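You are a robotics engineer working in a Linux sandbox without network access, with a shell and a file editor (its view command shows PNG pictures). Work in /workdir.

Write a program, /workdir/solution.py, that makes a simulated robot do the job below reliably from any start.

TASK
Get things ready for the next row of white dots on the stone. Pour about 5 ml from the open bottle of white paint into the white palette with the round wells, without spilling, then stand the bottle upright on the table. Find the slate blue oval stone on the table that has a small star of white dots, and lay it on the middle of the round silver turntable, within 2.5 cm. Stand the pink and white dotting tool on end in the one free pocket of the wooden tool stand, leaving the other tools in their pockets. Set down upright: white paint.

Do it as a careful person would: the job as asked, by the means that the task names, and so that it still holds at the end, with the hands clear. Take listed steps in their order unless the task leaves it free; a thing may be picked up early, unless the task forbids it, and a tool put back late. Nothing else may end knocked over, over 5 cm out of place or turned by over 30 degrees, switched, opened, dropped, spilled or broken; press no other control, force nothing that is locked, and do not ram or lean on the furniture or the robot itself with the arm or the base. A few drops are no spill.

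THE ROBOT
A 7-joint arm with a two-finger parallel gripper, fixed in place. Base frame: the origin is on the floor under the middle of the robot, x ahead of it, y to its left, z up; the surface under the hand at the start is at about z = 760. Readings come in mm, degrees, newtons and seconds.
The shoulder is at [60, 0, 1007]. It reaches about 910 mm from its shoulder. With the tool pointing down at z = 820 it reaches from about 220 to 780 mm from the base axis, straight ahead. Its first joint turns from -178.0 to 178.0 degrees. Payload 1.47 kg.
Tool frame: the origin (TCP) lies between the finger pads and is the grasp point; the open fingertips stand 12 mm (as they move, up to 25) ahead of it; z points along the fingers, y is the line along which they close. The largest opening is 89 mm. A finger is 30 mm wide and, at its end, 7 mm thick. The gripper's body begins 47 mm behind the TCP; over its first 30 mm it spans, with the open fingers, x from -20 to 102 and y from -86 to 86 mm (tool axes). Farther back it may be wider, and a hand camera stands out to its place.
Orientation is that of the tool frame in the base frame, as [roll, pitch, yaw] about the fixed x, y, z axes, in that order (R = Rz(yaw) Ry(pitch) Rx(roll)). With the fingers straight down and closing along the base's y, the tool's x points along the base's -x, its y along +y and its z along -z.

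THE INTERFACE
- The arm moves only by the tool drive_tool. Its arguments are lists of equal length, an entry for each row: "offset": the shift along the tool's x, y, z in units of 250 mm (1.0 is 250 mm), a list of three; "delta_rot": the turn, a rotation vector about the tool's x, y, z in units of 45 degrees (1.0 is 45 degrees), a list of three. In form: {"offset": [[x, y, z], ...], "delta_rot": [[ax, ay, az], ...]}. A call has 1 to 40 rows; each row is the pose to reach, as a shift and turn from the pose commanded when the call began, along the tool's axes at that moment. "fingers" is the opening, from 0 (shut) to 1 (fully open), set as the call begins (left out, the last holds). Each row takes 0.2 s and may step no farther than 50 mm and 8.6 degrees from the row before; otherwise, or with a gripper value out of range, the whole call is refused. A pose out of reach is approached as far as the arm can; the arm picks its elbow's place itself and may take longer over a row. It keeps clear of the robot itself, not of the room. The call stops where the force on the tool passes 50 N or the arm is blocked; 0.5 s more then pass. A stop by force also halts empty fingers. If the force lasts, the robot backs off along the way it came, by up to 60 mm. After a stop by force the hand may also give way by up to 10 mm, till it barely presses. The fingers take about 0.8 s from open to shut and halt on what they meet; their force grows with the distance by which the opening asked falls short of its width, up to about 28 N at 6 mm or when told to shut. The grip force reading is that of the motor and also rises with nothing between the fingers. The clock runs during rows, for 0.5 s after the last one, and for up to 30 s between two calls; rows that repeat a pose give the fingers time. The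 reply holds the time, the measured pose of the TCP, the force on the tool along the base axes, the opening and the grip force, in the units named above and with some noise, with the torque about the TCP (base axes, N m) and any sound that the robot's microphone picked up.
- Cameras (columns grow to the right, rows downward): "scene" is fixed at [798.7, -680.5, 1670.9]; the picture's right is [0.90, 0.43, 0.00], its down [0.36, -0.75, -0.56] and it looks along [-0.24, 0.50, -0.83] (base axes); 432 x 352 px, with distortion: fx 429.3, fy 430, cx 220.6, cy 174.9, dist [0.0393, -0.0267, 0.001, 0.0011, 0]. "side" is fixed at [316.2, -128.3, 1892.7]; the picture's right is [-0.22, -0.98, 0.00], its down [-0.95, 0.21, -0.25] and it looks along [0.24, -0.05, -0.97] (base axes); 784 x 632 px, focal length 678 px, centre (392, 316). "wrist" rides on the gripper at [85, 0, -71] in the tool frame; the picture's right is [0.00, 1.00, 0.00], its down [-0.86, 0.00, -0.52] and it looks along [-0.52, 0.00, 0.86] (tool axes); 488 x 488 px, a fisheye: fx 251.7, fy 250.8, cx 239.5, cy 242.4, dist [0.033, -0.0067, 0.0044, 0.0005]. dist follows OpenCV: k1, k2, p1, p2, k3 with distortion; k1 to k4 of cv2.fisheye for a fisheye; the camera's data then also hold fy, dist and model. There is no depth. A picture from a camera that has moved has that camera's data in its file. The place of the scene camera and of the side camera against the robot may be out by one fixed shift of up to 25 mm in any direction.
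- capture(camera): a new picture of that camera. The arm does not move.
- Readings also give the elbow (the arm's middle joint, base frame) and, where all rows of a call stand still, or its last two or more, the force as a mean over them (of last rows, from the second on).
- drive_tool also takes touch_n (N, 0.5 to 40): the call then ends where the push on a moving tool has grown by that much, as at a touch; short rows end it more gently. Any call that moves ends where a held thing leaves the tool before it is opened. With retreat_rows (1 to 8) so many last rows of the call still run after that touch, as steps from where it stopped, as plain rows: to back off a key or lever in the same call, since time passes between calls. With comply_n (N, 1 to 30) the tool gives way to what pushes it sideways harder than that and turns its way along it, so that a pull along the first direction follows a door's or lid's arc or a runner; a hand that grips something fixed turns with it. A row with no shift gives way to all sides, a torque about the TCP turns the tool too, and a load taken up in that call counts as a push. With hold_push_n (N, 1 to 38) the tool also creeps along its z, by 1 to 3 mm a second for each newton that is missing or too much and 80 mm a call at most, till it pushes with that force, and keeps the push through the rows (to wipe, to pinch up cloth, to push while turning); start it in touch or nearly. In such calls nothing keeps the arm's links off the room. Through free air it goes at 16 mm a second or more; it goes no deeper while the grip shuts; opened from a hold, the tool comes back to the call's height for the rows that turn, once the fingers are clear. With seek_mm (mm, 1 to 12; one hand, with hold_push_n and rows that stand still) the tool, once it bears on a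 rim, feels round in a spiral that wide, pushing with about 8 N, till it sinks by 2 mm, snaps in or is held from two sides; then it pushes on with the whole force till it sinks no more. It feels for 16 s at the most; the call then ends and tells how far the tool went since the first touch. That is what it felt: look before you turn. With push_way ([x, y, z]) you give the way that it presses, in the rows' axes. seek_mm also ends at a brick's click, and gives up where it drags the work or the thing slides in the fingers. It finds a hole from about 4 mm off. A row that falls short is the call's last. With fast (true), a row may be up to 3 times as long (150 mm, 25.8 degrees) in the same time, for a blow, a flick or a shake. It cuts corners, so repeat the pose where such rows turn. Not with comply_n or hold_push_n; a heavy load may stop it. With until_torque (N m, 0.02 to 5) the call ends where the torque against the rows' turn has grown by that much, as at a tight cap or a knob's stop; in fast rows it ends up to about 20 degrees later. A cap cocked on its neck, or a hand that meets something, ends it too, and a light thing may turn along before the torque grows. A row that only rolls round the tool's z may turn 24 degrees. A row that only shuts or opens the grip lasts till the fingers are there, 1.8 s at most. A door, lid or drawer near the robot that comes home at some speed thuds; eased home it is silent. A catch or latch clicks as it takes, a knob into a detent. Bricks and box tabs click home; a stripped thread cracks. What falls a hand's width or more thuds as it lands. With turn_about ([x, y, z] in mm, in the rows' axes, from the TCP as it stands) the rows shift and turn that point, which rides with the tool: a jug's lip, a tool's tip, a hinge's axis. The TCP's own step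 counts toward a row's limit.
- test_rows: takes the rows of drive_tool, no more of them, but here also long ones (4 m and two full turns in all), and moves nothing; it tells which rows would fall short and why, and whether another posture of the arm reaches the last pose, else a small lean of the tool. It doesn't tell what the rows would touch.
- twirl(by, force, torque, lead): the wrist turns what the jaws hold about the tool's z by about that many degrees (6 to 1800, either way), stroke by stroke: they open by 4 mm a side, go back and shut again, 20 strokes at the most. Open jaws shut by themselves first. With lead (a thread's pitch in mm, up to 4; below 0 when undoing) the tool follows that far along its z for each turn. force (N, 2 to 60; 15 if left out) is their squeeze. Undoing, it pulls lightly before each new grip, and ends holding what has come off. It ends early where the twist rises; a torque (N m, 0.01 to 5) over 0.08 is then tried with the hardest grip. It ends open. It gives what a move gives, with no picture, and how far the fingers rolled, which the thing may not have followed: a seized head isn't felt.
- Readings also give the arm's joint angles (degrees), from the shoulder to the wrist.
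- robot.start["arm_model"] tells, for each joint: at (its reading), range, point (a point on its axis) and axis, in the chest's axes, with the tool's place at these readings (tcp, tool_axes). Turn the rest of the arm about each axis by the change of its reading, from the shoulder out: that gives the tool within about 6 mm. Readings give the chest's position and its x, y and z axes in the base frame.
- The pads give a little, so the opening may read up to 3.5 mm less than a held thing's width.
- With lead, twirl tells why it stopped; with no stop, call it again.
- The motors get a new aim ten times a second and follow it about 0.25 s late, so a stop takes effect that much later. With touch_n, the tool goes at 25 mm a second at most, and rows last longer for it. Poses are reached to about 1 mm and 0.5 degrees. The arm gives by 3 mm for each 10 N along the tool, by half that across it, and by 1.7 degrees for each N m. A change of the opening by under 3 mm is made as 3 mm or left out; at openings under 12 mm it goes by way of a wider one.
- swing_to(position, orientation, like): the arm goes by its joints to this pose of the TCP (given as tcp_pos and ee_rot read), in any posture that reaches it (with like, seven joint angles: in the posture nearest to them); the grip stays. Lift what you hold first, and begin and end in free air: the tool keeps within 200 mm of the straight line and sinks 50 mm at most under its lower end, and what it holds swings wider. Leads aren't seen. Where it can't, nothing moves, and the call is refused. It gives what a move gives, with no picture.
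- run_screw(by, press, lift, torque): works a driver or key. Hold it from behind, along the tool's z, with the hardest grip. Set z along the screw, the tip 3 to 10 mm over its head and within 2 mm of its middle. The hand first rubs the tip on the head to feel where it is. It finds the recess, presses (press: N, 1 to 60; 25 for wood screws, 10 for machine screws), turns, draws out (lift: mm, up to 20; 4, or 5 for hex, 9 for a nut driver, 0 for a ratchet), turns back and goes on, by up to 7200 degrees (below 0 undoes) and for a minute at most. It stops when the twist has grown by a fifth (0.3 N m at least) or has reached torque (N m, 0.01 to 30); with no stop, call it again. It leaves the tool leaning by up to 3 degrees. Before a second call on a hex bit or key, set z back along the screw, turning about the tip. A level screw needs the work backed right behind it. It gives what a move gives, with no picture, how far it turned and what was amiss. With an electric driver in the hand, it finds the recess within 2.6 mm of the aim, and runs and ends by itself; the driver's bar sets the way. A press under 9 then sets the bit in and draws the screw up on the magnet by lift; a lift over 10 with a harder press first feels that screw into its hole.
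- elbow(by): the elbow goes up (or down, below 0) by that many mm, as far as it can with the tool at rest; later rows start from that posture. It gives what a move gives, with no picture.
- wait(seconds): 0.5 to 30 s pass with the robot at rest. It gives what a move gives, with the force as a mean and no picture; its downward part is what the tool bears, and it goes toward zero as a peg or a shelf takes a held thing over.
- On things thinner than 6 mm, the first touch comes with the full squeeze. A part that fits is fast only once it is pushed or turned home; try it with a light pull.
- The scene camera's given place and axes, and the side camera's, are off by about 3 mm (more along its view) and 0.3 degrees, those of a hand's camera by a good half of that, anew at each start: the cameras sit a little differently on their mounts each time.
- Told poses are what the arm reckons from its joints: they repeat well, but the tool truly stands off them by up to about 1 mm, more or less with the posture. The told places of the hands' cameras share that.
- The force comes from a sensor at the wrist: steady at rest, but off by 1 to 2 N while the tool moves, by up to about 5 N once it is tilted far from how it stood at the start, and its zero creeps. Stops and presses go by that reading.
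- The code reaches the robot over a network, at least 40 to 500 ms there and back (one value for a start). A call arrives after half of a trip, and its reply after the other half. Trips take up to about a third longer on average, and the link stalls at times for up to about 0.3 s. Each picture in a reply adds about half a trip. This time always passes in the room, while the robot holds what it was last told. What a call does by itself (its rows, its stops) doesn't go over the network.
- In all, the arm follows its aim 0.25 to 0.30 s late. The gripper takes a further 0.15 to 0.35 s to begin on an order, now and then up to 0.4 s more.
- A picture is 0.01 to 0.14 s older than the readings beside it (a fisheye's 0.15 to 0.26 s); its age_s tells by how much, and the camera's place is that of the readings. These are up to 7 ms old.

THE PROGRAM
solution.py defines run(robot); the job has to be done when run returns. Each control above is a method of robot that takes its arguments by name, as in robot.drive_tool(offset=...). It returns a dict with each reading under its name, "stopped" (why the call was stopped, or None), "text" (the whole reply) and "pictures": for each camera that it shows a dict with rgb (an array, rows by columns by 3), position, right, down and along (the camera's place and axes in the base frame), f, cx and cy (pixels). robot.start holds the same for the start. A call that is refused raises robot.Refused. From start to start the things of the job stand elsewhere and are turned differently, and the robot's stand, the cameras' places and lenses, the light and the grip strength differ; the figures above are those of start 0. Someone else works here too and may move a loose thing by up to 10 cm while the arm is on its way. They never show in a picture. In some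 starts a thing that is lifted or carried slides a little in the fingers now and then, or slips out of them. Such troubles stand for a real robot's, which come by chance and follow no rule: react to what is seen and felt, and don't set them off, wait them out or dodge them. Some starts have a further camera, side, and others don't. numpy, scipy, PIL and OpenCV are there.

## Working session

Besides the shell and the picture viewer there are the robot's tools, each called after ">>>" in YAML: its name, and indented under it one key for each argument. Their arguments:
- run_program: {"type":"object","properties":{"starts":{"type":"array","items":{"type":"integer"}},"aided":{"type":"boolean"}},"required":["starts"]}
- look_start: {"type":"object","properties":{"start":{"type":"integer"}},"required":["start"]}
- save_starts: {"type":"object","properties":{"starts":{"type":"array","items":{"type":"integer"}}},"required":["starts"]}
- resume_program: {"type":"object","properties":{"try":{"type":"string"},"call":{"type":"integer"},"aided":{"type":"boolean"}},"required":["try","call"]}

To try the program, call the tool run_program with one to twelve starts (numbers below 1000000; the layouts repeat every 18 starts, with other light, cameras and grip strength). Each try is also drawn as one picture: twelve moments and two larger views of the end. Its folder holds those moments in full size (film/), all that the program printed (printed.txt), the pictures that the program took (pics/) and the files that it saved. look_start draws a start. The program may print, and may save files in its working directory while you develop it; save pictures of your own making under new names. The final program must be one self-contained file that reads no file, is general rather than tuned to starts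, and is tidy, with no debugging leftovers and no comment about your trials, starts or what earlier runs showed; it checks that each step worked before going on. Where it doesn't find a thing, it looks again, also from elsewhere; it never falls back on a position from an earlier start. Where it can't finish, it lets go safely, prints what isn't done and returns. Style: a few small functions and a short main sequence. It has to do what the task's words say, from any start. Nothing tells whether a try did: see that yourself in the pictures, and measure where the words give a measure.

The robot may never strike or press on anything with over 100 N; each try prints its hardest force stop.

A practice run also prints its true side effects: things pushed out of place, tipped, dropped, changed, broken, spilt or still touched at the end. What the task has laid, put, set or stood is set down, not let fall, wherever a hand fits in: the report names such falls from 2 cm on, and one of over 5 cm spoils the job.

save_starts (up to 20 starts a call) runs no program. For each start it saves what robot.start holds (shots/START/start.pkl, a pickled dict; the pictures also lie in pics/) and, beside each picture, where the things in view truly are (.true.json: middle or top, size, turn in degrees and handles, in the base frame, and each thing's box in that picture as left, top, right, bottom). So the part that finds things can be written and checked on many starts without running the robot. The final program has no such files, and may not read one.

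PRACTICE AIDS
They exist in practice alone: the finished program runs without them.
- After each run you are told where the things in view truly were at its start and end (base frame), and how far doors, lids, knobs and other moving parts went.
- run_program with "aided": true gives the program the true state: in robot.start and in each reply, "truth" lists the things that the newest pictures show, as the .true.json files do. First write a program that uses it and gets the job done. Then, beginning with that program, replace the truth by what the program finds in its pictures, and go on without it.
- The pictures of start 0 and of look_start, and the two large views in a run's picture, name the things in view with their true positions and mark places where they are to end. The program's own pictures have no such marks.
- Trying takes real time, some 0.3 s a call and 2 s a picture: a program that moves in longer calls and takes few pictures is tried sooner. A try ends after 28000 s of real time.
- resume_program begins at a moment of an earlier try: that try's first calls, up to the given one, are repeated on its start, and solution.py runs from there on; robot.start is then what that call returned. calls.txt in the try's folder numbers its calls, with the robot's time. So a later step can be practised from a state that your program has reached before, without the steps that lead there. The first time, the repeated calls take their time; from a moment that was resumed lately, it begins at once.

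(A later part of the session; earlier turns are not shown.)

```bash
cd /workdir && ls && wc -l src/*.py && cat src/10_head.py src/20_see.py
```

```text
dev
old
pics
runs
shots
solution.py
src
start0
v
   79 src/10_head.py
  265 src/20_see.py
  188 src/30_move.py
   68 src/40_jobs.py
  235 src/50_steps.py
   39 src/90_main.py
  874 total
"""Pour white paint, lay the stone on the turntable and stand the dotting tool in its pocket.

Lengths are in mm and angles in degrees, in the base frame unless said otherwise.
"""
from collections import namedtuple

import cv2
import numpy as np
from scipy import ndimage, optimize
from scipy.spatial.transform import Rotation

TABLE = 760.0
SHOULDER = np.array([60.0, 0.0, 1007.0])
CAMERA = np.array([85.0, 0.0, -71.0])  # tool frame
UP = np.array([0.0, 0.0, 1.0])

BOTTLE_HEIGHT, BOTTLE_RADIUS, MOUTH_RADIUS = 100.0, 17.0, 6.3
PALETTE_TOP, WELL_RADIUS = TABLE + 12.5, 17.6
WELLS = np.array([[x, y, 0.0] for x in (0.0, -41.5) for y in (0.0, 42.0, -42.0)])  # from the white well
STONE_MIDDLE = 10.0
TURNTABLE_TOP, TURNTABLE_RADIUS = TABLE + 33.0, 70.0
TOOL_AXIS, TOOL_HALF, PINK_MIDDLE = TABLE + 5.5, 68.0, 27.0
STAND_TOP, POCKET_DEPTH = TABLE + 52.0, 44.0
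CARRY = 50.0  # how high the bottle is carried: just clear of the low things on the table
HOVER = 20.0  # how far over its place a held thing begins to feel its way down

Thing = namedtuple("Thing", "at yaw")


class Failed(Exception):
    """A step that could not be finished."""


class Beyond(Failed):
    """A failure that another try would not mend."""


# ---------------------------------------------------------------- geometry

def turn(axis, angle):
    return Rotation.from_euler(axis, angle, degrees=True).as_matrix()


def heading(yaw):
    """The level unit vector(s) at this yaw."""
    yaw = np.radians(yaw)
    return np.stack([np.cos(yaw), np.sin(yaw), 0 * yaw], -1)


def yaw_of(vector):
    return np.degrees(np.arctan2(vector[1], vector[0]))


def bearing(point):
    return yaw_of(point - SHOULDER)


def wrap(angle, period=360):
    return (angle + period / 2) % period - period / 2


def at_height(point, z):
    return np.array([point[0], point[1], z])


def apart(a, b):
    """The level distance between two points."""
    return np.hypot(a[0] - b[0], a[1] - b[1])


def hand(yaw, lean, roll=180):
    """Fingers leaning from straight down toward yaw; at roll 180 the camera leads, at 0 it trails."""
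    return turn("z", yaw) @ turn("y", -lean) @ np.diag([-1.0, 1.0, -1.0]) @ turn("z", roll)


HOLD = hand(0, 70)  # the hand on the upright bottle
MOUTH = HOLD.T @ (45 * UP) + (0, 0, 5)  # the held bottle's mouth in the tool frame


# ---------------------------------------------------------------- seeing

class View:
    """A picture of the wrist camera, with its colours balanced on the grey gripper body."""

    def __init__(self, picture, eye):
        rgb = np.asarray(picture["rgb"], np.float32)
        body = rgb[435:470, 190:290].mean((0, 1))
        self.rgb = rgb * (body.mean() / body)
        self.rgb[390:] = 0
        self.eye = eye
        self.axes = np.array([picture["right"], picture["down"], picture["along"]], float)
        self.focal = np.array([picture["f"], picture["fy"]])
        self.middle = np.array([picture["cx"], picture["cy"]])
        self.lens = list(picture["dist"])[::-1] + [1.0]

    def colours(self, points):
        """The colours seen at an array (rows, columns, 3) of places; black where out of sight."""
        local = (points - self.eye) @ self.axes.T
        radius = np.hypot(local[..., 0], local[..., 1]) + 1e-9
        angle = np.arctan2(radius, local[..., 2])
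        scale = angle * np.polyval(self.lens, angle ** 2) / radius
        pixels = self.middle + self.focal * local[..., :2] * scale[..., None]
        return cv2.remap(self.rgb, pixels.astype(np.float32), None, cv2.INTER_LINEAR)

    def plan(self, z, half, step=1.0, centre=None):
        """A square of places on a level plane, by default under the camera."""
        x, y = np.meshgrid(*[np.arange(-half, half + step / 2, step)] * 2)
        return at_height(self.eye if centre is None else centre, z) + np.dstack([x, y, 0 * x])


def blur(image, sigma):
    return cv2.GaussianBlur(image.astype(np.float32), (0, 0), sigma)


def light(rgb):
    return rgb.mean(-1)


def warmth(rgb):
    """About 0.22 for the table's wood, 0 for white and grey, below 0 for blue."""
    return (rgb[..., 0] - rgb[..., 2]) / (rgb[..., 0] + rgb[..., 2] + 8)


def pinkness(rgb):
    return (rgb[..., 0] + rgb[..., 2] - 2 * rgb[..., 1]) / (rgb.sum(-1) + 24)


def circle(centre, radii, count=36):
    """Places on level circles, a row for each radius."""
    return centre + np.multiply.outer(np.atleast_1d(radii), heading(np.arange(count) * 360 / count))


def blobs(mask, places, length, width):
    """The patches of the mask whose outline has a length and a width in these ranges."""
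    step = places[0, 1, 0] - places[0, 0, 0]
    labels, _ = ndimage.label(ndimage.binary_fill_holes(mask))
    for label, box in enumerate(ndimage.find_objects(labels), 1):
        points = places[box][labels[box] == label]
        if len(points) * step ** 2 > 0.6 * length[0] * width[0]:
            axes = np.linalg.eigh(np.cov(points[:, :2].T))[1]
            size = np.ptp(points[:, :2] @ axes, axis=0) + step
            if length[0] < size[1] < length[1] and width[0] < size[0] < width[1]:
                yield Thing(points.mean(0), yaw_of(axes[:, 1]))


def peaks(score, places, count):
    """The places of the highest local maxima."""
    tops = np.flatnonzero(score == ndimage.maximum_filter(score, 15))
    return places.reshape(-1, 3)[tops[np.argsort(-score.flat[tops])[:count]]]


def refine(quality, guess, spread):
    """The parameters near the guess that give the highest quality."""
    simplex = np.array(guess) + np.vstack([np.zeros(len(guess)), np.diag(spread)])
    options = {"initial_simplex": simplex, "xatol": 0.02, "fatol": 1.0}
    return optimize.minimize(lambda p: -quality(p), guess, method="Nelder-Mead", options=options).x


def find_mount(picture, tcp, pose):
    """The camera's true place in the tool frame, from the outline of the open fingers."""
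    edges = [((14.3, 47.5, 11.3), (14.3, 51.5, 11.3), (0, 0, 1)),
             ((14.3, 52.55, 9), (14.3, 52.55, -4), (0, 1, 0)),
             ((9, 44.4, 10.3), (-13, 44.4, 10.3), (0, -0.7, 0.7)),
             ((-14.1, 44.4, 7), (-14.1, 44.4, -13), (0, -1, 0))]
    sides = np.array([[[1, 1, 1]], [[1, -1, 1]]])
    outline = (np.vstack([np.linspace(a, b, 12) for a, b, _ in edges]) * sides).reshape(-1, 3)
    outward = (np.repeat([n for _, _, n in edges], 12, 0) * sides).reshape(-1, 3)
    view, mount = View(picture, tcp), CAMERA
    for width in (4.0, 1.2):
        bands = outline + np.multiply.outer(width * np.array([1, 0.5, -0.5, -1]), outward)

        def contrast(place):
            level = np.log(light(view.colours(tcp + (bands - place) @ pose.T)) + 20)
            return np.mean(level[:2] - level[2:])
        mount = refine(contrast, mount, [width / 2] * 3)
    return mount if np.linalg.norm(mount - CAMERA) < 8 else CAMERA


def find_bottle(view):
    """The open bottle's mouth: a dark hole in a white ring, on top of a white column."""
    places = view.plan(TABLE + BOTTLE_HEIGHT, 260)
    level = light(view.colours(places))
    hole = (blur(ndimage.grey_closing(level, 19), 2) + 10) / (blur(level, 2) + 10)
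    for spot in peaks(hole, places, 25):
        def contrast(xy):
            inner, outer = light(view.colours(circle(at_height(xy, spot[2]), MOUTH_RADIUS + np.array([-1.5, 1.5]))))
            return np.mean(outer - inner)
        mouth = at_height(refine(contrast, spot[:2], [1, 1]), spot[2])
        inside, ring = view.colours(circle(mouth, [2.5, MOUTH_RADIUS + 1.5]))
        column = np.vstack([view.colours(circle(mouth - drop * UP, 12.0)) for drop in (35, 55, 75)])
        white = (abs(warmth(column)) < 0.14) & (light(column) > 0.4 * np.median(light(ring)))
        darkness = (np.percentile(light(ring), 10) + 5) / (light(inside).mean() + 5)
        if darkness > (3 if apart(mouth, view.eye) < 50 else 1.9) and abs(warmth(ring.mean(0))) < 0.1 \
                and white.mean() > 0.7:
            yield Thing(mouth, 0.0)


def ring_edges(level, radius):
    """For each place, how well the edges around it follow a circle of this radius (in cells)."""
    dy, dx = np.gradient(blur(np.log(level + 10), 1.0))
    slope = (dx + 1j * dy) ** 2
    slope /= abs(slope) + 0.012 ** 2
    y, x = np.mgrid[-radius - 4:radius + 5, -radius - 4:radius + 5]
    kernel = np.exp(-(np.hypot(x, y) - radius) ** 2 / 2.5 + 2j * np.arctan2(y, x))
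    kernel /= abs(kernel).sum()
    return cv2.filter2D(slope.real, -1, kernel.real) + cv2.filter2D(slope.imag, -1, kernel.imag)


def find_palette(view, half=300, centre=None):
    """The well that has held white paint; the blue-stained well lies beside it, at yaw + 90."""
    places = view.plan(PALETTE_TOP, half, 1.0, centre)
    rgb = view.colours(places)
    level = light(rgb)
    rings = ring_edges(level, 17)
    stain = blur(ndimage.grey_closing(level, 21), 3) / (blur(level, 3) + 10) * (blur(warmth(rgb), 3) < -0.04)

    def at_wells(image, pose):
        wells = pose[:2] + (WELLS @ turn("z", pose[2]).T - places[0, 0])[:, :2]
        return ndimage.map_coordinates(image, wells.T[::-1], order=1)

    def roundness(pose):
        return at_wells(rings, pose).mean()

    guesses = [np.append((spot - heading(yaw + 90) * WELLS[1, 1])[:2], yaw)
               for spot in peaks(stain, places, 12) for yaw in range(0, 360, 4)]
    pose = max((refine(roundness, p, [2, 2, 3]) for p in sorted(guesses, key=roundness)[-6:]), key=roundness)
    stains = at_wells(ndimage.maximum_filter(stain, 9), pose)
    if roundness(pose) > 0.45 and at_wells(rings, pose).min() > 0.2 and stains.argmax() == 1 and stains[1] > 1.15:
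        yield Thing(at_height(pose, PALETTE_TOP), pose[2])


def find_stone(view, ground=TABLE):
    """The slate blue oval with a white star on its back."""
    places = view.plan(ground + STONE_MIDDLE, 330)
    rgb = blur(view.colours(places), 1.2)
    for stone in blobs((warmth(rgb) < -0.075) & (abs(pinkness(rgb)) < 0.045), places, (70, 100), (42, 66)):
        star = light(view.colours(circle(stone.at + 8 * UP, np.arange(1.0, 11.0))))
        back = light(view.colours(circle(stone.at + 6 * UP, 19.0)))
        if np.percentile(star, 92) > 1.3 * np.median(back):
            yield stone


def find_turntable(view):
    """The grey disc of the turntable's size, with no black switch on it as on a lamp's foot."""
    places = view.plan(TURNTABLE_TOP, 330, 2.0)
    rgb = blur(view.colours(places), 0.8)
    grey = ndimage.binary_opening((warmth(rgb) < 0.05) & (light(rgb) > 45), iterations=4)
    for disc in blobs(grey, places, (130, 155), (130, 150)):
        face = view.colours(circle(disc.at, np.arange(5.0, 60.0, 4.0)))
        black = (light(face) < 0.33 * np.median(light(face))) & (warmth(face) > -0.05)
        if black.mean() < 0.01:
            yield Thing(disc.at, 0.0)


def find_tool(view):
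    """The middle of the lying dotting tool; the yaw points to its pink end."""
    places = view.plan(TOOL_AXIS, 330, 0.75)
    for grip in blobs(pinkness(blur(view.colours(places), 1)) > 0.17, places, (24, 39), (6, 15)):
        def shaft(yaw):
            """How clearly a white rod runs this way from the pink grip."""
            along = grip.at + 2 * UP + np.multiply.outer(np.arange(46.0, 74.0, 2.0), heading(yaw))
            strip = view.colours(along[:, None] + np.multiply.outer(np.arange(-9.0, 10.0), heading(yaw + 90)))
            profile = np.median(light(strip), axis=0)
            return profile[7:12].mean() - max(profile[2:5].mean(), profile[14:17].mean())
        white = max((grip.yaw + flip + skew for flip in (0, 180) for skew in np.arange(-6, 6.1, 0.5)), key=shaft)
        if shaft(white) > 8:
            yield Thing(grip.at + PINK_MIDDLE * heading(white), white + 180)


def find_pocket(view):
    """The empty pocket: a dark brown square in the pale top of the stand."""
    places = view.plan(STAND_TOP, 330, 0.6)
    level = blur(light(view.colours(places)), 0.8)
    for hole in blobs(level < 0.6 * ndimage.grey_closing(level, 35), places, (10.5, 20), (10.5, 20)):
        inside = view.colours(circle(hole.at, [1.0, 2.5, 4.0]))
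        around = view.colours(circle(hole.at, 12.0))
        wood = (warmth(around) > 0.04) & (warmth(around) < 0.3) & (light(around) > 2.5 * light(inside).mean())
        if warmth(inside).min() > 0.1 and abs(pinkness(inside.mean((0, 1)))) < 0.07 and wood.mean() > 0.8:
            yield hole


def fit_mouth(view, guess, frame, slides=()):
    """The middle of the mouth's thin white ring near a guess, and how clearly it shows; frame is the bottle's."""
    rings = circle(0, [6.4, 7.9, 9.4])

    def contrast(shift):
        places = guess + (np.append(shift, 0)[:3] + rings) @ frame.T
        inner, ring, outer = np.log(light(view.colours(places)) + 10)
        return np.mean(np.tanh((ring - inner) / 0.2) + np.tanh((ring - outer) / 0.1)) / 2
    shifts = [(x, y) for x in np.arange(-12, 12.1, 1.5) for y in np.arange(-12, 12.1, 1.5)]
    shifts = [(x, y, z) for x, y in shifts if abs(y) < 2 for z in slides] or shifts
    shift = max((refine(contrast, s, [0.7] * len(s)) for s in sorted(shifts, key=contrast)[-3:]), key=contrast)
    return guess + frame @ np.append(shift, 0)[:3], contrast(shift)


def bottle_near(view, bottle):
    """The standing bottle, seen from close by."""
    mouth, clearness = fit_mouth(view, bottle.at, np.eye(3))
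    if clearness > 0.25:
        yield Thing(mouth, 0.0)


def bottle_stands(view, bottle):
    """Whether the mouth shows near its old place, over a round white shoulder that stands out from the ground."""
    for mouth, _ in bottle_near(view, bottle):
        shoulder, beside = view.colours(circle(mouth - 25 * UP, BOTTLE_RADIUS + np.array([-5, 5])))
        differs = (warmth(beside) > warmth(shoulder) + 0.08) | (abs(light(beside) - light(shoulder)) > 0.15 * light(shoulder))
        return np.mean(abs(warmth(shoulder)) < 0.12) > 0.85 and differs.mean() > 0.6
    return False


def outline(view, well, side, reaches):
    """For each reach, how clearly a light round patch ends that far from the well's middle toward this side."""
    radii = np.minimum(reaches + 1.9, (reaches + WELL_RADIUS) / 2)
    arcs = np.multiply.outer(np.add.outer([-0.9, -0.4, 0.4, 0.9], radii), heading(side + np.arange(-75, 76, 5)))
    places = arcs + (well + np.outer(reaches - radii, heading(side)))[:, None]
    level = np.log(light(view.colours(places.reshape(4, -1, 3))) + 10).reshape(4, len(reaches), -1)
    return np.tanh((level[:2] - level[2:]).mean(0) / 0.08).mean(1)


def fit_well(view, well):
    """The well's middle, from the rim of its shaded far wall, and how clearly that shows."""
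    def contrast(shift):
        return -outline(view, well + np.append(shift, 0), yaw_of(well - view.eye), np.array([WELL_RADIUS]))[0]
    shift = refine(contrast, max(circle(0, [1.0, 3.0], 8).reshape(-1, 3)[:, :2], key=contrast), [0.7, 0.7])
    return well + np.append(shift, 0), contrast(shift)


def gauge(view, well):
    """The ml of paint in the well, by how far it reaches up the far wall; None where that doesn't show."""
    far, reaches = yaw_of(well - view.eye), np.arange(8, 25, 0.1)
    edges = ndimage.gaussian_filter1d(outline(view, well, far, reaches), 3)
    reach = reaches[edges.argmax()]
    as_pool = np.interp(reach, [10.5, 14, 15.7, 17.8, 21.5], [0, 2.3, 4, 4.8, 7])
    as_heap = np.interp(reach, [10.5, 11, 13.3, 15.1, 17], [0, 2.3, 3.7, 5.5, 7])
    near_edge = outline(view, well, far + 180, np.arange(10, 15.6, 0.2)).max()  # only a heap has one
    log('gauge', reach, edges.max(), near_edge)
    return np.interp(near_edge, [0.55, 0.7], [as_pool, as_heap]) if edges.max() > 0.5 else None


def pink_at(view, point):
    """Whether the tool's pink grip shows at this point."""
    return np.mean(pinkness(view.colours(circle(point, np.arange(1.0, 7.0)))) > 0.15) > 0.25
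```

```bash
cd /workdir && cat src/30_move.py src/40_jobs.py
```

```text
# ---------------------------------------------------------------- moving

def between(start, end, step=35.0):
    """Evenly spaced poses after start up to end, step mm or a fifth as many degrees apart."""
    spin = Rotation.from_matrix(start[1].T @ end[1]).as_rotvec(degrees=True)
    count = int(max(np.linalg.norm(end[0] - start[0]), 5 * np.linalg.norm(spin)) / step) + 1
    return [(start[0] + t * (end[0] - start[0]), start[1] @ Rotation.from_rotvec(t * spin, degrees=True).as_matrix())
            for t in np.arange(1, count + 1) / count]


def raised(pose, by):
    return pose[0] + by * UP, pose[1]


def fingertip(opening):
    """How far the fingertips stand ahead of the TCP at this opening."""
    return np.sqrt(55 ** 2 - (opening / 2 - 8.9) ** 2) - 30


def lookout(yaw, reach=400, z=1100, lean=20):
    return at_height(SHOULDER + reach * heading(yaw), z), hand(yaw, lean)


def above(point, z=1020):
    """The pose that brings the camera straight over a point."""
    pose = hand(bearing(point), 25)
    return at_height(point, z) - pose @ CAMERA, pose


def aloft(pose, reach=540, z=1020):
    """The pose drawn up and in toward the base, by default to where the arm may swing freely."""
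    near = SHOULDER + heading(bearing(pose[0])) * min(apart(pose[0], SHOULDER), reach)
    return at_height(near, max(pose[0][2], z)), pose[1]


class Joints:
    """The arm's kinematics, to try a route before driving it."""

    def __init__(self, start):
        model, chest = start["arm_model"], np.array(start["chest position"])
        self.zero, self.limits = np.array(model["at"]), np.array(model["range"]).T
        self.points, self.axes = np.array(model["point"]) + chest, np.array(model["axis"])
        self.tool = np.array(model["tcp"]) + chest, Rotation.from_matrix(np.array(model["tool_axes"]).T).as_matrix()

    def forward(self, angles):
        """The tool's pose, and a point on each joint's axis with that axis."""
        turns = Rotation.from_rotvec(self.axes * (angles - self.zero)[:, None], degrees=True).as_matrix()
        shift, frame, points, axes = np.zeros(3), np.eye(3), [], []
        for point, axis, joint in zip(self.points, self.axes, turns):
            points.append(frame @ point + shift)
            axes.append(frame @ axis)
            shift, frame = shift + frame @ (point - joint @ point), frame @ joint
        return (frame @ self.tool[0] + shift, frame @ self.tool[1]), np.array(points), np.array(axes)

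    def toward(self, angles, pose, rounds):
        """The angles that the arm takes for this pose from these, and by how much it misses."""
        for _ in range(rounds):
            (tcp, frame), points, axes = self.forward(angles)
            miss = np.append((pose[0] - tcp) / 300, Rotation.from_matrix(pose[1] @ frame.T).as_rotvec())
            slopes = np.vstack([np.cross(axes, tcp - points).T / 300, axes.T])
            step = np.degrees(slopes.T @ np.linalg.solve(slopes @ slopes.T + 1e-3 * np.eye(6), miss))
            angles = np.clip(angles + step / max(1, abs(step).max() / 20), *self.limits)
        return angles, 300 * np.linalg.norm(miss)

    def room(self, angles, route):
        """The least room, roughly in degrees, that the joints and the wrist keep along a route."""
        least = 20
        for end in route:
            for pose in between(self.forward(angles)[0], end):
                before, (angles, miss) = angles, self.toward(angles, pose, 3)
                least = min(least, (angles - self.limits[0]).min(), (self.limits[1] - angles).min(),
                            angles[3] - 33, 40 - abs(angles - before).max(), 30 - 5 * miss,
                            (self.forward(angles)[1][5, 2] - TABLE - 70) / 2)
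                if least < 0:
                    return least
        return least

    def postures(self, pose):
        """Joint angles for a pose, with the elbow up or out to a side and the wrist bent either way."""
        for swivel in (0, 30, -30, 60, -60):
            for twist, roll in ((0, 0), (110, -140), (-110, 140)):
                seed = np.array([bearing(pose[0]) - swivel, 15, swivel, 110, twist, 60, roll])
                angles, miss = self.toward(seed, pose, 25)
                if miss < 1 and angles[5] > 15:
                    yield angles


class Arm:
    """The robot with its last readings."""

    def __init__(self, robot):
        self.robot, self.joints = robot, Joints(robot.start)
        self.way_back = None  # the poses over and at the place that the held thing came from
        self.note(robot.start)
        self.home()
        self.mount = find_mount(self.picture(), *self.pose)

    def note(self, reply):
        frame = Rotation.from_euler("xyz", reply["ee_rot"], degrees=True).as_matrix()
        self.pose = np.array(reply["tcp_pos"], float), frame
        self.angles, self.opening = np.array(reply["joint angles"], float), reply["opening"]

    def call(self, control, **arguments):
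        """Runs one of the robot's controls; gives why it was stopped."""
        try:
            reply = control(**arguments)
        except self.robot.Refused as why:
            raise Failed(f"a move was refused: {why}") from why
        self.note(reply)
        if self.way_back and (self.opening < 2.5 or "left the tool" in (reply["stopped"] or "")):
            self.way_back = None
            raise Failed("the fingers have lost their hold")
        return reply["stopped"]

    def picture(self):
        return self.robot.capture(camera="wrist")["pictures"]["wrist"]

    def look(self):
        return View(self.picture(), self.pose[0] + self.pose[1] @ self.mount)

    def drive(self, rows, base=None, **options):
        """Runs through poses, reckoned from base or the measured pose; gives why it was stopped."""
        for first in range(0, len(rows), 40):
            (tcp, frame), part = base or self.pose, rows[first:first + 40]
            offset = [(frame.T @ (p - tcp) / 250).tolist() for p, _ in part]
            spin = [(Rotation.from_matrix(frame.T @ r).as_rotvec(degrees=True) / 45).tolist() for _, r in part]
            stopped, base = self.call(self.robot.drive_tool, offset=offset, delta_rot=spin, **options), part[-1]
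            if stopped:
                return stopped
        return None

    def move(self, *route, step=35.0, **options):
        """Goes along a route through free air and settles at its end."""
        rows = [self.pose]
        for end in route:
            rows += between(rows[-1], end, step)
        stopped = self.drive(rows[1:] + rows[-1:] * 2, **options)
        if stopped or np.linalg.norm(self.pose[0] - route[-1][0]) > 8:
            raise Failed(f"the arm fell short ({stopped})")

    def feel(self, pose, force, step=3.0):
        """Creeps toward a pose; gives whether a touch ended that."""
        return bool(self.drive(between(self.pose, pose, step), touch_n=force))

    def take(self, width, lift):
        """Shuts the fingers on a thing that is about this wide and lifts it."""
        self.drive([self.pose] * 2, fingers=0.0)
        log('gripped', self.opening)
        if not max(width - 7, 2.5) < self.opening < width + 6:
            self.release()
            raise Failed("the fingers hold nothing of the right width")
        self.way_back = [raised(self.pose, lift), self.pose]
        self.move(self.way_back[0], step=15)

    def release(self, by=12.0):
        self.way_back = None
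        self.drive([self.pose] * 3, fingers=min(1.0, (self.opening + by) / 89))

    def swing(self, pose, angles):
        if np.linalg.norm(aloft(self.pose)[0] - self.pose[0]) > 30:
            self.move(aloft(self.pose, 620, 940), aloft(self.pose), step=25)
        orientation = Rotation.from_matrix(pose[1]).as_euler("xyz", degrees=True)
        if self.call(self.robot.swing_to, position=pose[0].tolist(), orientation=orientation.tolist(),
                     like=angles.tolist()):
            raise Failed("the arm was stopped in a swing")

    def home(self):
        """Brings the open hand high over the table, with the elbow up."""
        self.swing(lookout(10), self.joints.toward(np.array([10, -30, 0, 130, 0, 60, 0]), lookout(10), 20)[0])
        self.drive([self.pose] * 2, fingers=1.0)

    def choose(self, routes):
        """The first route that the joints allow, with the arm brought into a posture for it."""
        for need in (12, 3):
            for route in routes:
                if self.joints.room(self.angles, route) > need:
                    return route
                options = [(self.joints.room(q, route), q) for q in self.joints.postures(aloft(route[0]))]
                room, angles = max(options, key=lambda option: option[0], default=(0, None))
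                if room > need:
                    self.swing(aloft(route[0]), angles)
                    return route
        raise Failed("it is out of the arm's reach")

    def reaches(self, route):
        return self.joints.room(self.angles, route) > 4


# ---------------------------------------------------------------- routes

def pouring(well, tilt, mouth=MOUTH, rise=0.0):
    """The pose with the tilted bottle's lip over the well; its foot and the fingers just clear the palette."""
    yaw = bearing(well) + 80
    bottle = turn("z", yaw) @ turn("y", tilt)
    pose = bottle @ turn("z", -np.interp(apart(well, SHOULDER), [750, 850], [30, 50])) @ HOLD
    cos, sin = np.cos(np.radians(tilt)), np.sin(np.radians(tilt))
    lip = well - 2 * heading(yaw) + (rise + max(100 * cos + 10 * sin + 15, 38 * cos + 25 * sin + 7)) * UP
    return lip - bottle @ (7, 0, 0) - pose @ mouth, pose


def short_of(well):
    """Where the camera sees the whole palette past the half tilted bottle."""
    tcp, pose = pouring(well, 50, rise=50)
    return tcp - 100 * heading(bearing(well) + 70), pose


def bottle_routes(mouth, well):
    """Routes from high over the bottle by its grasp to the pour, the likeliest first."""
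    routes = []
    likely = np.interp(apart(mouth, SHOULDER), [300, 600], [90, 45])
    for skew in sorted(range(30, 121, 15), key=lambda s: abs(s - likely))[:4]:
        yaw = bearing(mouth) + skew
        pose = turn("z", yaw) @ HOLD
        grasp = mouth - pose @ MOUTH, pose
        routes.append([(grasp[0] + 200 * UP - 60 * heading(yaw), pose), raised(grasp, 90), grasp, raised(grasp, CARRY),
                       short_of(well), pouring(well, 60, rise=30), pouring(well, 80), pouring(well, 100)])
    return routes


def pinch(point, yaw, lean, opening, ground=TABLE):
    """The pose with the fingers' lowest corner on the ground, and their pads on both sides of a point just above."""
    pose = hand(yaw, lean)
    corner = point - heading(yaw) * np.interp(lean, [0, 8, 30], [15, 12, 5])
    return at_height(corner, ground) - pose @ (-15, 0, fingertip(opening)), pose


def stone_routes(stone, turntable, ground=TABLE):
    """Routes from over the stone by its grasp to the turntable; far stones are taken with more lean."""
    routes = []
    yaw = bearing(stone.at) + wrap(stone.yaw - bearing(stone.at), 180)
    likely = np.interp(apart(stone.at, SHOULDER), [520, 680], [10, 32])
    for lean in (likely, likely + 10):
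        grasp = pinch(stone.at, yaw, lean, 53, ground)
        laid = pinch(turntable, bearing(turntable), lean, 53, TURNTABLE_TOP)
        routes.append([raised(grasp, 90), grasp, raised(laid, HOVER), laid, raised(laid, 90)])
    return routes


def tool_route(tool, lean):
    """From where the camera sees the whole tool down to a grasp by its white shaft, with the pink end trailing."""
    yaw = tool.yaw + 180
    grasp = pinch(tool.at + 15 * heading(yaw), yaw, lean, 8)
    return [(grasp[0] + 70 * UP - 70 * heading(yaw), grasp[1]), raised(grasp, 25), grasp]


def pocket_routes(pocket, lean, tip):
    """Routes that bring the tool's tip (given in the tool frame) over the pocket and in, the hand held level."""
    routes = []
    sides = (1, -1) if bearing(pocket) < -14 else (-1, 1)
    for yaw in [bearing(pocket) + side * skew for side in sides for skew in (25, 17)]:
        pose = hand(yaw, lean + 89)
        over = pocket + HOVER * UP - pose @ tip, pose
        routes.append([(over[0] + 22 * UP - 90 * heading(yaw), pose), over, raised(over, -HOVER - POCKET_DEPTH)])
    return routes
```

```bash
cd /workdir && cat src/50_steps.py src/90_main.py dev/tail.py dev/build.sh dev/sum.py dev/dump.sh
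```

```text
# ---------------------------------------------------------------- shared steps

def nearest(things, point, within):
    things = [thing for thing in things if apart(thing.at, point) < within]
    return min(things, key=lambda thing: apart(thing.at, point), default=None)


def sight(arm, finder, name, outlooks):
    """Looks out from one place after another till the finder sees its thing."""
    for pose in outlooks:
        arm.move(pose)
        for thing in finder(arm.look()):
            return thing
    raise Failed(f"the {name} was not found")


def survey(*yaws):
    """Outlooks over the table: first at these bearings, then nearer and farther all round."""
    return [lookout(yaw, 400 if yaw < 40 else 310, 1100, 20 if yaw < 40 else 8) for yaw in yaws] \
        + [lookout(yaw, 520, 1020, 25) for yaw in (55, 30, 5, -20, -40)] \
        + [lookout(yaw, 260, 1060, 0) for yaw in (-25, 15, 55)]


def locate(arm, finder, name, *yaws):
    """Sights a thing, then measures it from straight above."""
    thing = sight(arm, finder, name, survey(*yaws))
    arm.move(above(thing.at))
    return confirm(arm, finder, thing, name)


def confirm(arm, finder, thing, name):
    """The thing as a new picture shows it, moved or not."""
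    thing = nearest(finder(arm.look()), thing.at, 150)
    log(name, thing)
    if thing is None:
        raise Failed(f"the {name} is no longer where it was seen")
    return thing


def approach(arm, finder, thing, name, route_to, look_from=0):
    """Goes to a route's look-out point till the thing is seen to stay put; gives it and the route."""
    for _ in range(4):
        route = route_to(thing)
        arm.move(*route[:look_from + 1])
        before, thing = thing, confirm(arm, finder, thing, name)
        if apart(thing.at, before.at) < 6 and abs(wrap(thing.yaw - before.yaw, 180)) < 8:
            shift = thing.at - before.at
            return thing, [(tcp + shift, frame) for tcp, frame in route]
    raise Failed(f"the {name} does not stay in its place")


def pick(arm, grasp, width, opening, lift):
    """Feels for the ground beside a lying thing and takes it with the fingertips just off the ground."""
    advance = (fingertip(width) - fingertip(opening)) * -grasp[1][2, 2]
    arm.move(raised(grasp, 28), fingers=opening / 89)
    if arm.feel(raised(grasp, 6), 4, step=5):
        raise Failed("the fingers met something on their way down")
    if not arm.feel(raised(grasp, -advance - 5), 2.5, step=1.0):
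        raise Failed("the fingers found no ground")
    log('ground', arm.pose[0] - grasp[0] + advance * UP)
    arm.move((at_height(grasp[0], arm.pose[0][2] + advance + 0.5), grasp[1]))
    arm.take(width, lift)


def set_down(arm, pose):
    """Lowers what is held till it touches, near this pose, and lets go."""
    if not arm.feel(raised(pose, -15), 2.5, step=1.5):
        raise Failed("the held thing found nothing to rest on")
    log('set down', arm.pose[0] - pose[0])
    arm.release()


def put_back(arm):
    """Sets the held thing down where it was taken from."""
    over, place = arm.choose([arm.way_back])
    arm.move(over, step=25)
    set_down(arm, place)
    arm.move(over, step=20)


# ---------------------------------------------------------------- the paint

def take_bottle(arm, well):
    """Finds the bottle and lifts it; gives it as it stood."""
    seen = sight(arm, find_bottle, "bottle", survey(45, 15, 65))
    bottle, route = approach(arm, lambda view: bottle_near(view, seen), seen, "bottle",
                             lambda thing: arm.choose(bottle_routes(thing.at, well)), look_from=1)
    arm.move(raised(route[2], 70), fingers=0.72)
    if arm.feel(route[2], 4, step=5):
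        raise Failed("the fingers met something beside the bottle")
    arm.take(2 * BOTTLE_RADIUS, CARRY)
    return bottle


def held_mouth(arm, view, before):
    """The mouth's place in the tool frame, seen anew where it shows; a bottle that has slid far is not poured."""
    tcp, pose = arm.pose
    mouth, clearness = fit_mouth(view, tcp + pose @ MOUTH, pose @ HOLD.T, range(-36, 7, 3))
    log('mouth', HOLD @ (pose.T @ (mouth - tcp) - MOUTH), clearness)
    mouth = pose.T @ (mouth - tcp) if clearness > 0.75 else before
    if np.linalg.norm(mouth - before) > 9 or arm.opening < 2 * BOTTLE_RADIUS - 4:
        raise Failed("the bottle has slid in the fingers")
    return mouth


def dose(arm, well, mouth):
    """Tilts the bottle over the well in small steps, resting while the paint runs, till about 5 ml are in."""
    tilt, poured, rims = 72.0, 0.0, []
    aim = pouring(well, tilt, mouth)
    arm.move(aim, step=15)
    try:
        while tilt < 106:
            view = arm.look()
            if poured < 2:
                held_mouth(arm, view, mouth)
                rim, clearness = fit_well(view, well)
                log('rim', rim - well, clearness)
                if clearness < 0.3 or apart(rim, well) > 7:
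                    raise Failed("the well is not under the bottle's lip")
                rims.append(rim)
            before, seen = poured, gauge(view, np.median(rims[-9:], 0))
            if seen is not None and max(seen, poured) < 3.3:
                poured = seen
            elif poured > 1.5 or seen:  # a nearly full well shows little of what is added
                poured = np.clip(seen or 0, poured + 0.3, poured + 2.5)
            log('tilt', tilt, 'poured', poured)
            if poured > 4.5:
                return
            if poured < before + 0.5:
                tilt += np.interp(tilt, [72, 80], [1.2, 0.45])
            base, aim = aim, pouring(well, tilt, mouth)
            if arm.drive([aim] * 3, base):
                raise Failed("the pour was stopped")
        raise Beyond("no more paint comes out of the bottle")
    finally:
        if arm.way_back:
            arm.move(pouring(well, tilt - 10, mouth), pouring(well, 55, mouth, 50), step=25)


def pour_paint(arm):
    well = locate(arm, find_palette, "palette", 10, 35, -15)
    bottle = take_bottle(arm, well.at)
    mouth = held_mouth(arm, arm.look(), MOUTH)
    well, _ = approach(arm, find_palette, well, "palette", lambda thing: [short_of(thing.at)])
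    arm.move(pouring(well.at, 55, mouth, 40), step=25)
    dose(arm, well.at, held_mouth(arm, arm.look(), mouth))
    try:
        put_back(arm)
        arm.move(raised(arm.pose, 90 - CARRY))
        if not bottle_stands(arm.look(), bottle):
            raise Failed("the bottle does not stand upright")
    except Failed as why:
        raise Beyond(f"the paint is poured, but {why}") from why


# ---------------------------------------------------------------- the stone

def lay_stone(arm):
    turntable = locate(arm, find_turntable, "turntable", -20, -45, 5)
    stone = locate(arm, find_stone, "stone", 10, 35, -15)
    ground = TURNTABLE_TOP if apart(stone.at, turntable.at) < TURNTABLE_RADIUS else TABLE
    stone, route = approach(arm, lambda view: find_stone(view, ground), stone, "stone",
                            lambda thing: arm.choose(stone_routes(thing, turntable.at, ground)))
    pick(arm, route[1], 53, 68, TURNTABLE_TOP + HOVER - ground)
    arm.move(route[2], step=25)
    set_down(arm, route[3])
    arm.move(route[4], above(turntable.at))
    view = arm.look()
    turntable = nearest(find_turntable(view), turntable.at, 150) or turntable
    log(turntable, list(find_stone(view, TURNTABLE_TOP)))
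    if nearest(find_stone(view, TURNTABLE_TOP), turntable.at, 15) is None:
        raise Failed("the stone is not on the middle of the turntable")


# ---------------------------------------------------------------- the dotting tool

def locate_pocket(arm, yaw):
    """Sights the free pocket, then measures it from close in front."""
    outlooks = [lookout(yaw + skew, 700, 930, 40) for skew in (-6, -20, 8, 22, -34)]
    pocket = sight(arm, find_pocket, "free pocket", outlooks)
    arm.move(lookout(bearing(pocket.at), apart(pocket.at, SHOULDER) - 95, 925, 40))
    return confirm(arm, find_pocket, pocket, "free pocket")


def take_tool(arm, tool):
    """Lifts the tool by its white shaft; gives the hand's lean and the pink end's tip in the tool frame."""
    arm.move(above(tool.at))
    tool = confirm(arm, find_tool, tool, "tool")
    lean = next((lean for lean in (0, 4, 25) if arm.reaches(tool_route(tool, lean))), 0)
    tool, route = approach(arm, find_tool, tool, "tool", lambda thing: arm.choose([tool_route(thing, lean)]))
    pick(arm, route[2], 8, 19, 30)
    if lean > 4:  # this hold cannot turn it upright, so it is to be laid down nearer
        arm.way_back = [aloft(pose, reach=680, z=TABLE) for pose in arm.way_back]
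        raise Failed("the tool lay too far out")
    tcp, pose = arm.way_back[1]
    return lean, pose.T @ (tool.at + TOOL_HALF * heading(tool.yaw) - tcp)


def insert(arm, over):
    """Lowers the tool to the pocket's floor; where it meets the rim it tries round about, the closer the deeper it got."""
    aims, deepest, pose = [over[0]], -np.inf, over[1]
    while aims:
        aim = aims.pop(0)
        arm.move((aim, pose), step=15)
        if not arm.feel(raised((aim, pose), -HOVER - POCKET_DEPTH - 12), 2.5, step=1.5):
            raise Failed("the tool found no floor in the pocket")
        depth = aim[2] - HOVER - arm.pose[0][2]
        log('probe', (aim - over[0])[:2], depth)
        arm.look()  # dev
        if depth > 0.75 * POCKET_DEPTH:
            return
        arm.move((aim, pose), step=15)
        if depth > deepest + 5:
            deepest, ways = depth, yaw_of(pose[:, 2]) + np.array([180, 60, 300, 0, 120, 240])
            aims = list(aim + np.interp(depth, [8, 14, 20, 24], [8, 3.5, 3.5, 1.8]) * heading(ways))
    raise Failed("the tool does not find the pocket")


def stand_tool(arm):
    tool = sight(arm, find_tool, "tool", survey(-5, 20, -30))
    pocket = locate_pocket(arm, bearing(tool.at))
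    lean, tip = take_tool(arm, tool)
    arm.look()  # dev
    near, over, _ = arm.choose(pocket_routes(pocket.at, lean, tip))
    arm.move(near, over, step=20)
    arm.look()  # dev
    try:
        insert(arm, over)
        arm.release(9)
        arm.move((arm.pose[0] - 60 * arm.pose[1][:, 2], arm.pose[1]), step=15)
        if not pink_at(arm.look(), pocket.at + 5 * UP):
            raise Failed("the tool does not stand in the pocket")
    finally:
        arm.move(aloft(arm.pose, np.inf, over[0][2]), near, step=20)


# ---------------------------------------------------------------- the job

def clear(arm):
    """Ends with the hand empty and out of the way."""
    try:
        if arm.way_back:
            put_back(arm)
    except Failed:
        if arm.way_back:
            raise
    arm.home()


def attempt(arm, step, what):
    """Tries a step up to four times, each time from a fresh look at the table."""
    trouble = None
    for _ in range(4):
        try:
            step(arm)
            trouble = None
        except Failed as why:
            log('FAILED', why)
            trouble = why
        clear(arm)
        if trouble is None or isinstance(trouble, Beyond):
            break
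    if trouble:
        print(f"Not done: {what} ({trouble}).")


def run(robot):
    try:
        arm = Arm(robot)
        for step in STEPS:
            attempt(arm, step, step.__name__)
    except Failed as why:
        print(f"Stopped with the rest of the job not done: {why}.")



# dev hooks
import pickle, time
np.set_printoptions(precision=2, suppress=True, linewidth=250)
_T0 = time.time(); _S = {'n': 0, 'clock': 0}
def log(*a):
    with open('log.txt', 'a') as f:
        print('%5.1f' % _S['clock'], *[('%.2f' % x if isinstance(x, (float, np.floating)) else (x.at, round(float(x.yaw), 1)) if isinstance(x, Thing) else x) for x in a], file=f)
_note = Arm.note
def note(self, r):
    _note(self, r); s = r.get('stopped'); _S['clock'] = r['clock']
    if s: log('STOP', s[:70], r['wrist_force'], r['opening'])
Arm.note = note
def look(self):
    pic = self.picture(); _S['n'] += 1
    pickle.dump((pic, self.pose, self.mount), open('look%03d.pkl' % _S['n'], 'wb')); log('look', _S['n'], self.angles.round(), self.opening)
    return View(pic, self.pose[0] + self.pose[1] @ self.mount)
Arm.look = look
#!/bin/bash
# usage: build.sh [extra python]
cd /workdir; cat src/*.py dev/tail.py > solution.py; echo -e "$1" >> solution.py; python -c "import ast;exec(open('solution.py').read())" && wc -l solution.py
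# sum.py RUNPREFIX : compact digest of logs
import sys,glob,re
for d in sorted(glob.glob(f'runs/{sys.argv[1]}*')):
    L=open(d+'/log.txt').read().splitlines(); print('==',d[5:],open(d+'/printed.txt').read().strip()[:200])
    look=0; g=''; rows=[]; rims=[]; out=[]
    for l in L:
        w=l.split(); 
        if w[1]=='look': look=int(w[2])
        elif w[1]=='gauge': g='e%.1f/%s/%s'%(float(w[2]),w[3][1:],w[4][1:])
        elif w[1]=='rim': rims.append(l[10:].replace('  ',' '))
        elif w[1]=='tilt': rows.append('%d:%.1f %s=%.1f'%(look,float(w[2]),g,float(w[4])))
        elif w[1] in('mouth','FAILED','probe','set') or (w[1]=='STOP' and 'changed by' not in l): out.append('%d:'%look+re.sub(' +',' ',l[6:130]))
        elif w[1]=='gripped': out.append('grip '+w[-1])
    if rows: print('  rim',rims[0],'..',rims[-1],'| n',len(rows)); print('  '+' | '.join(rows[-5:]))
    print('  '+'; '.join(out))
#!/bin/bash
# dump.sh RUN LAYOUT x,y
cd /workdir; dev/build.sh "$(cat dev/resume.py dev/x5.py)\nRUN='$1';START=$2;SPOT=($3)"
```

```bash
cd /workdir && dev/build.sh "STEPS=[pour_paint,lay_stone,stand_tool]" && python - <<'E'
s=open('dev/sum.py').read()
s=s.replace("elif w[1] in('mouth','FAILED'","elif w[1]=='mouth':\n            if not rows and not rims and len([o for o in out if 'mouth' in o])<2 or 'FAILED' in ''.join(out) and not rows: out.append('%d:'%look+re.sub(' +',' ',l[6:130]))\n        elif w[1] in('FAILED'")
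open('dev/sum.py','w').write(s)
E
python dev/sum.py 032 | head -8
```

```text
894 solution.py
== 032_start1008 
  rim [0.85 0.8 0. ] 0.76 .. [-0.15 0.76 0. ] 0.87 | n 36
  39:89.5 e8.0/.86/.40=0.0 | 40:89.9 e8.0/.88/.45=0.0 | 41:90.4 e8.0/.86/.63=0.0 | 42:90.8 e13.0/.79/.93=2.5 | 43:90.8 e15.7/.71/.93=5.0
  5:mouth [-0.61 -0.27 -0.01] 0.99; 7:mouth [-1.18 -1.18 0.37] 0.82; 44:set down [ 0.12 0.08 -0.92]; grip 52.80; 50:set down [0.8 0.18 0.96]; grip 9.40; 58:probe [0. 0. 0.] True -44.68 [ 0.5 -0.2 0.8]
== 032_start1009 
  rim [ 0.63 -0.14 0. ] 0.88 .. [0.9 0.25 0. ] 0.83 | n 38
  45:90.4 e11.1/.87/.69=2.2 | 46:90.4 e12.2/.83/.86=3.0 | 47:90.4 e12.9/.88/.81=3.5 | 48:90.8 e13.6/.82/.86=4.0 | 49:90.8 e14.2/.74/.88=4.6
  9:mouth [1.34 0.18 0.27] 0.99; 11:mouth [ 0.44 -0.73 1.64] 0.95; 50:set down [0.77 0.25 0.27]; grip 52.70; 56:set down [ 0.29 -0.25 3.59]; grip 9.70; 64:probe [0. 0. 0.] True -45.54 [-0.2 0.2 0.9]
```

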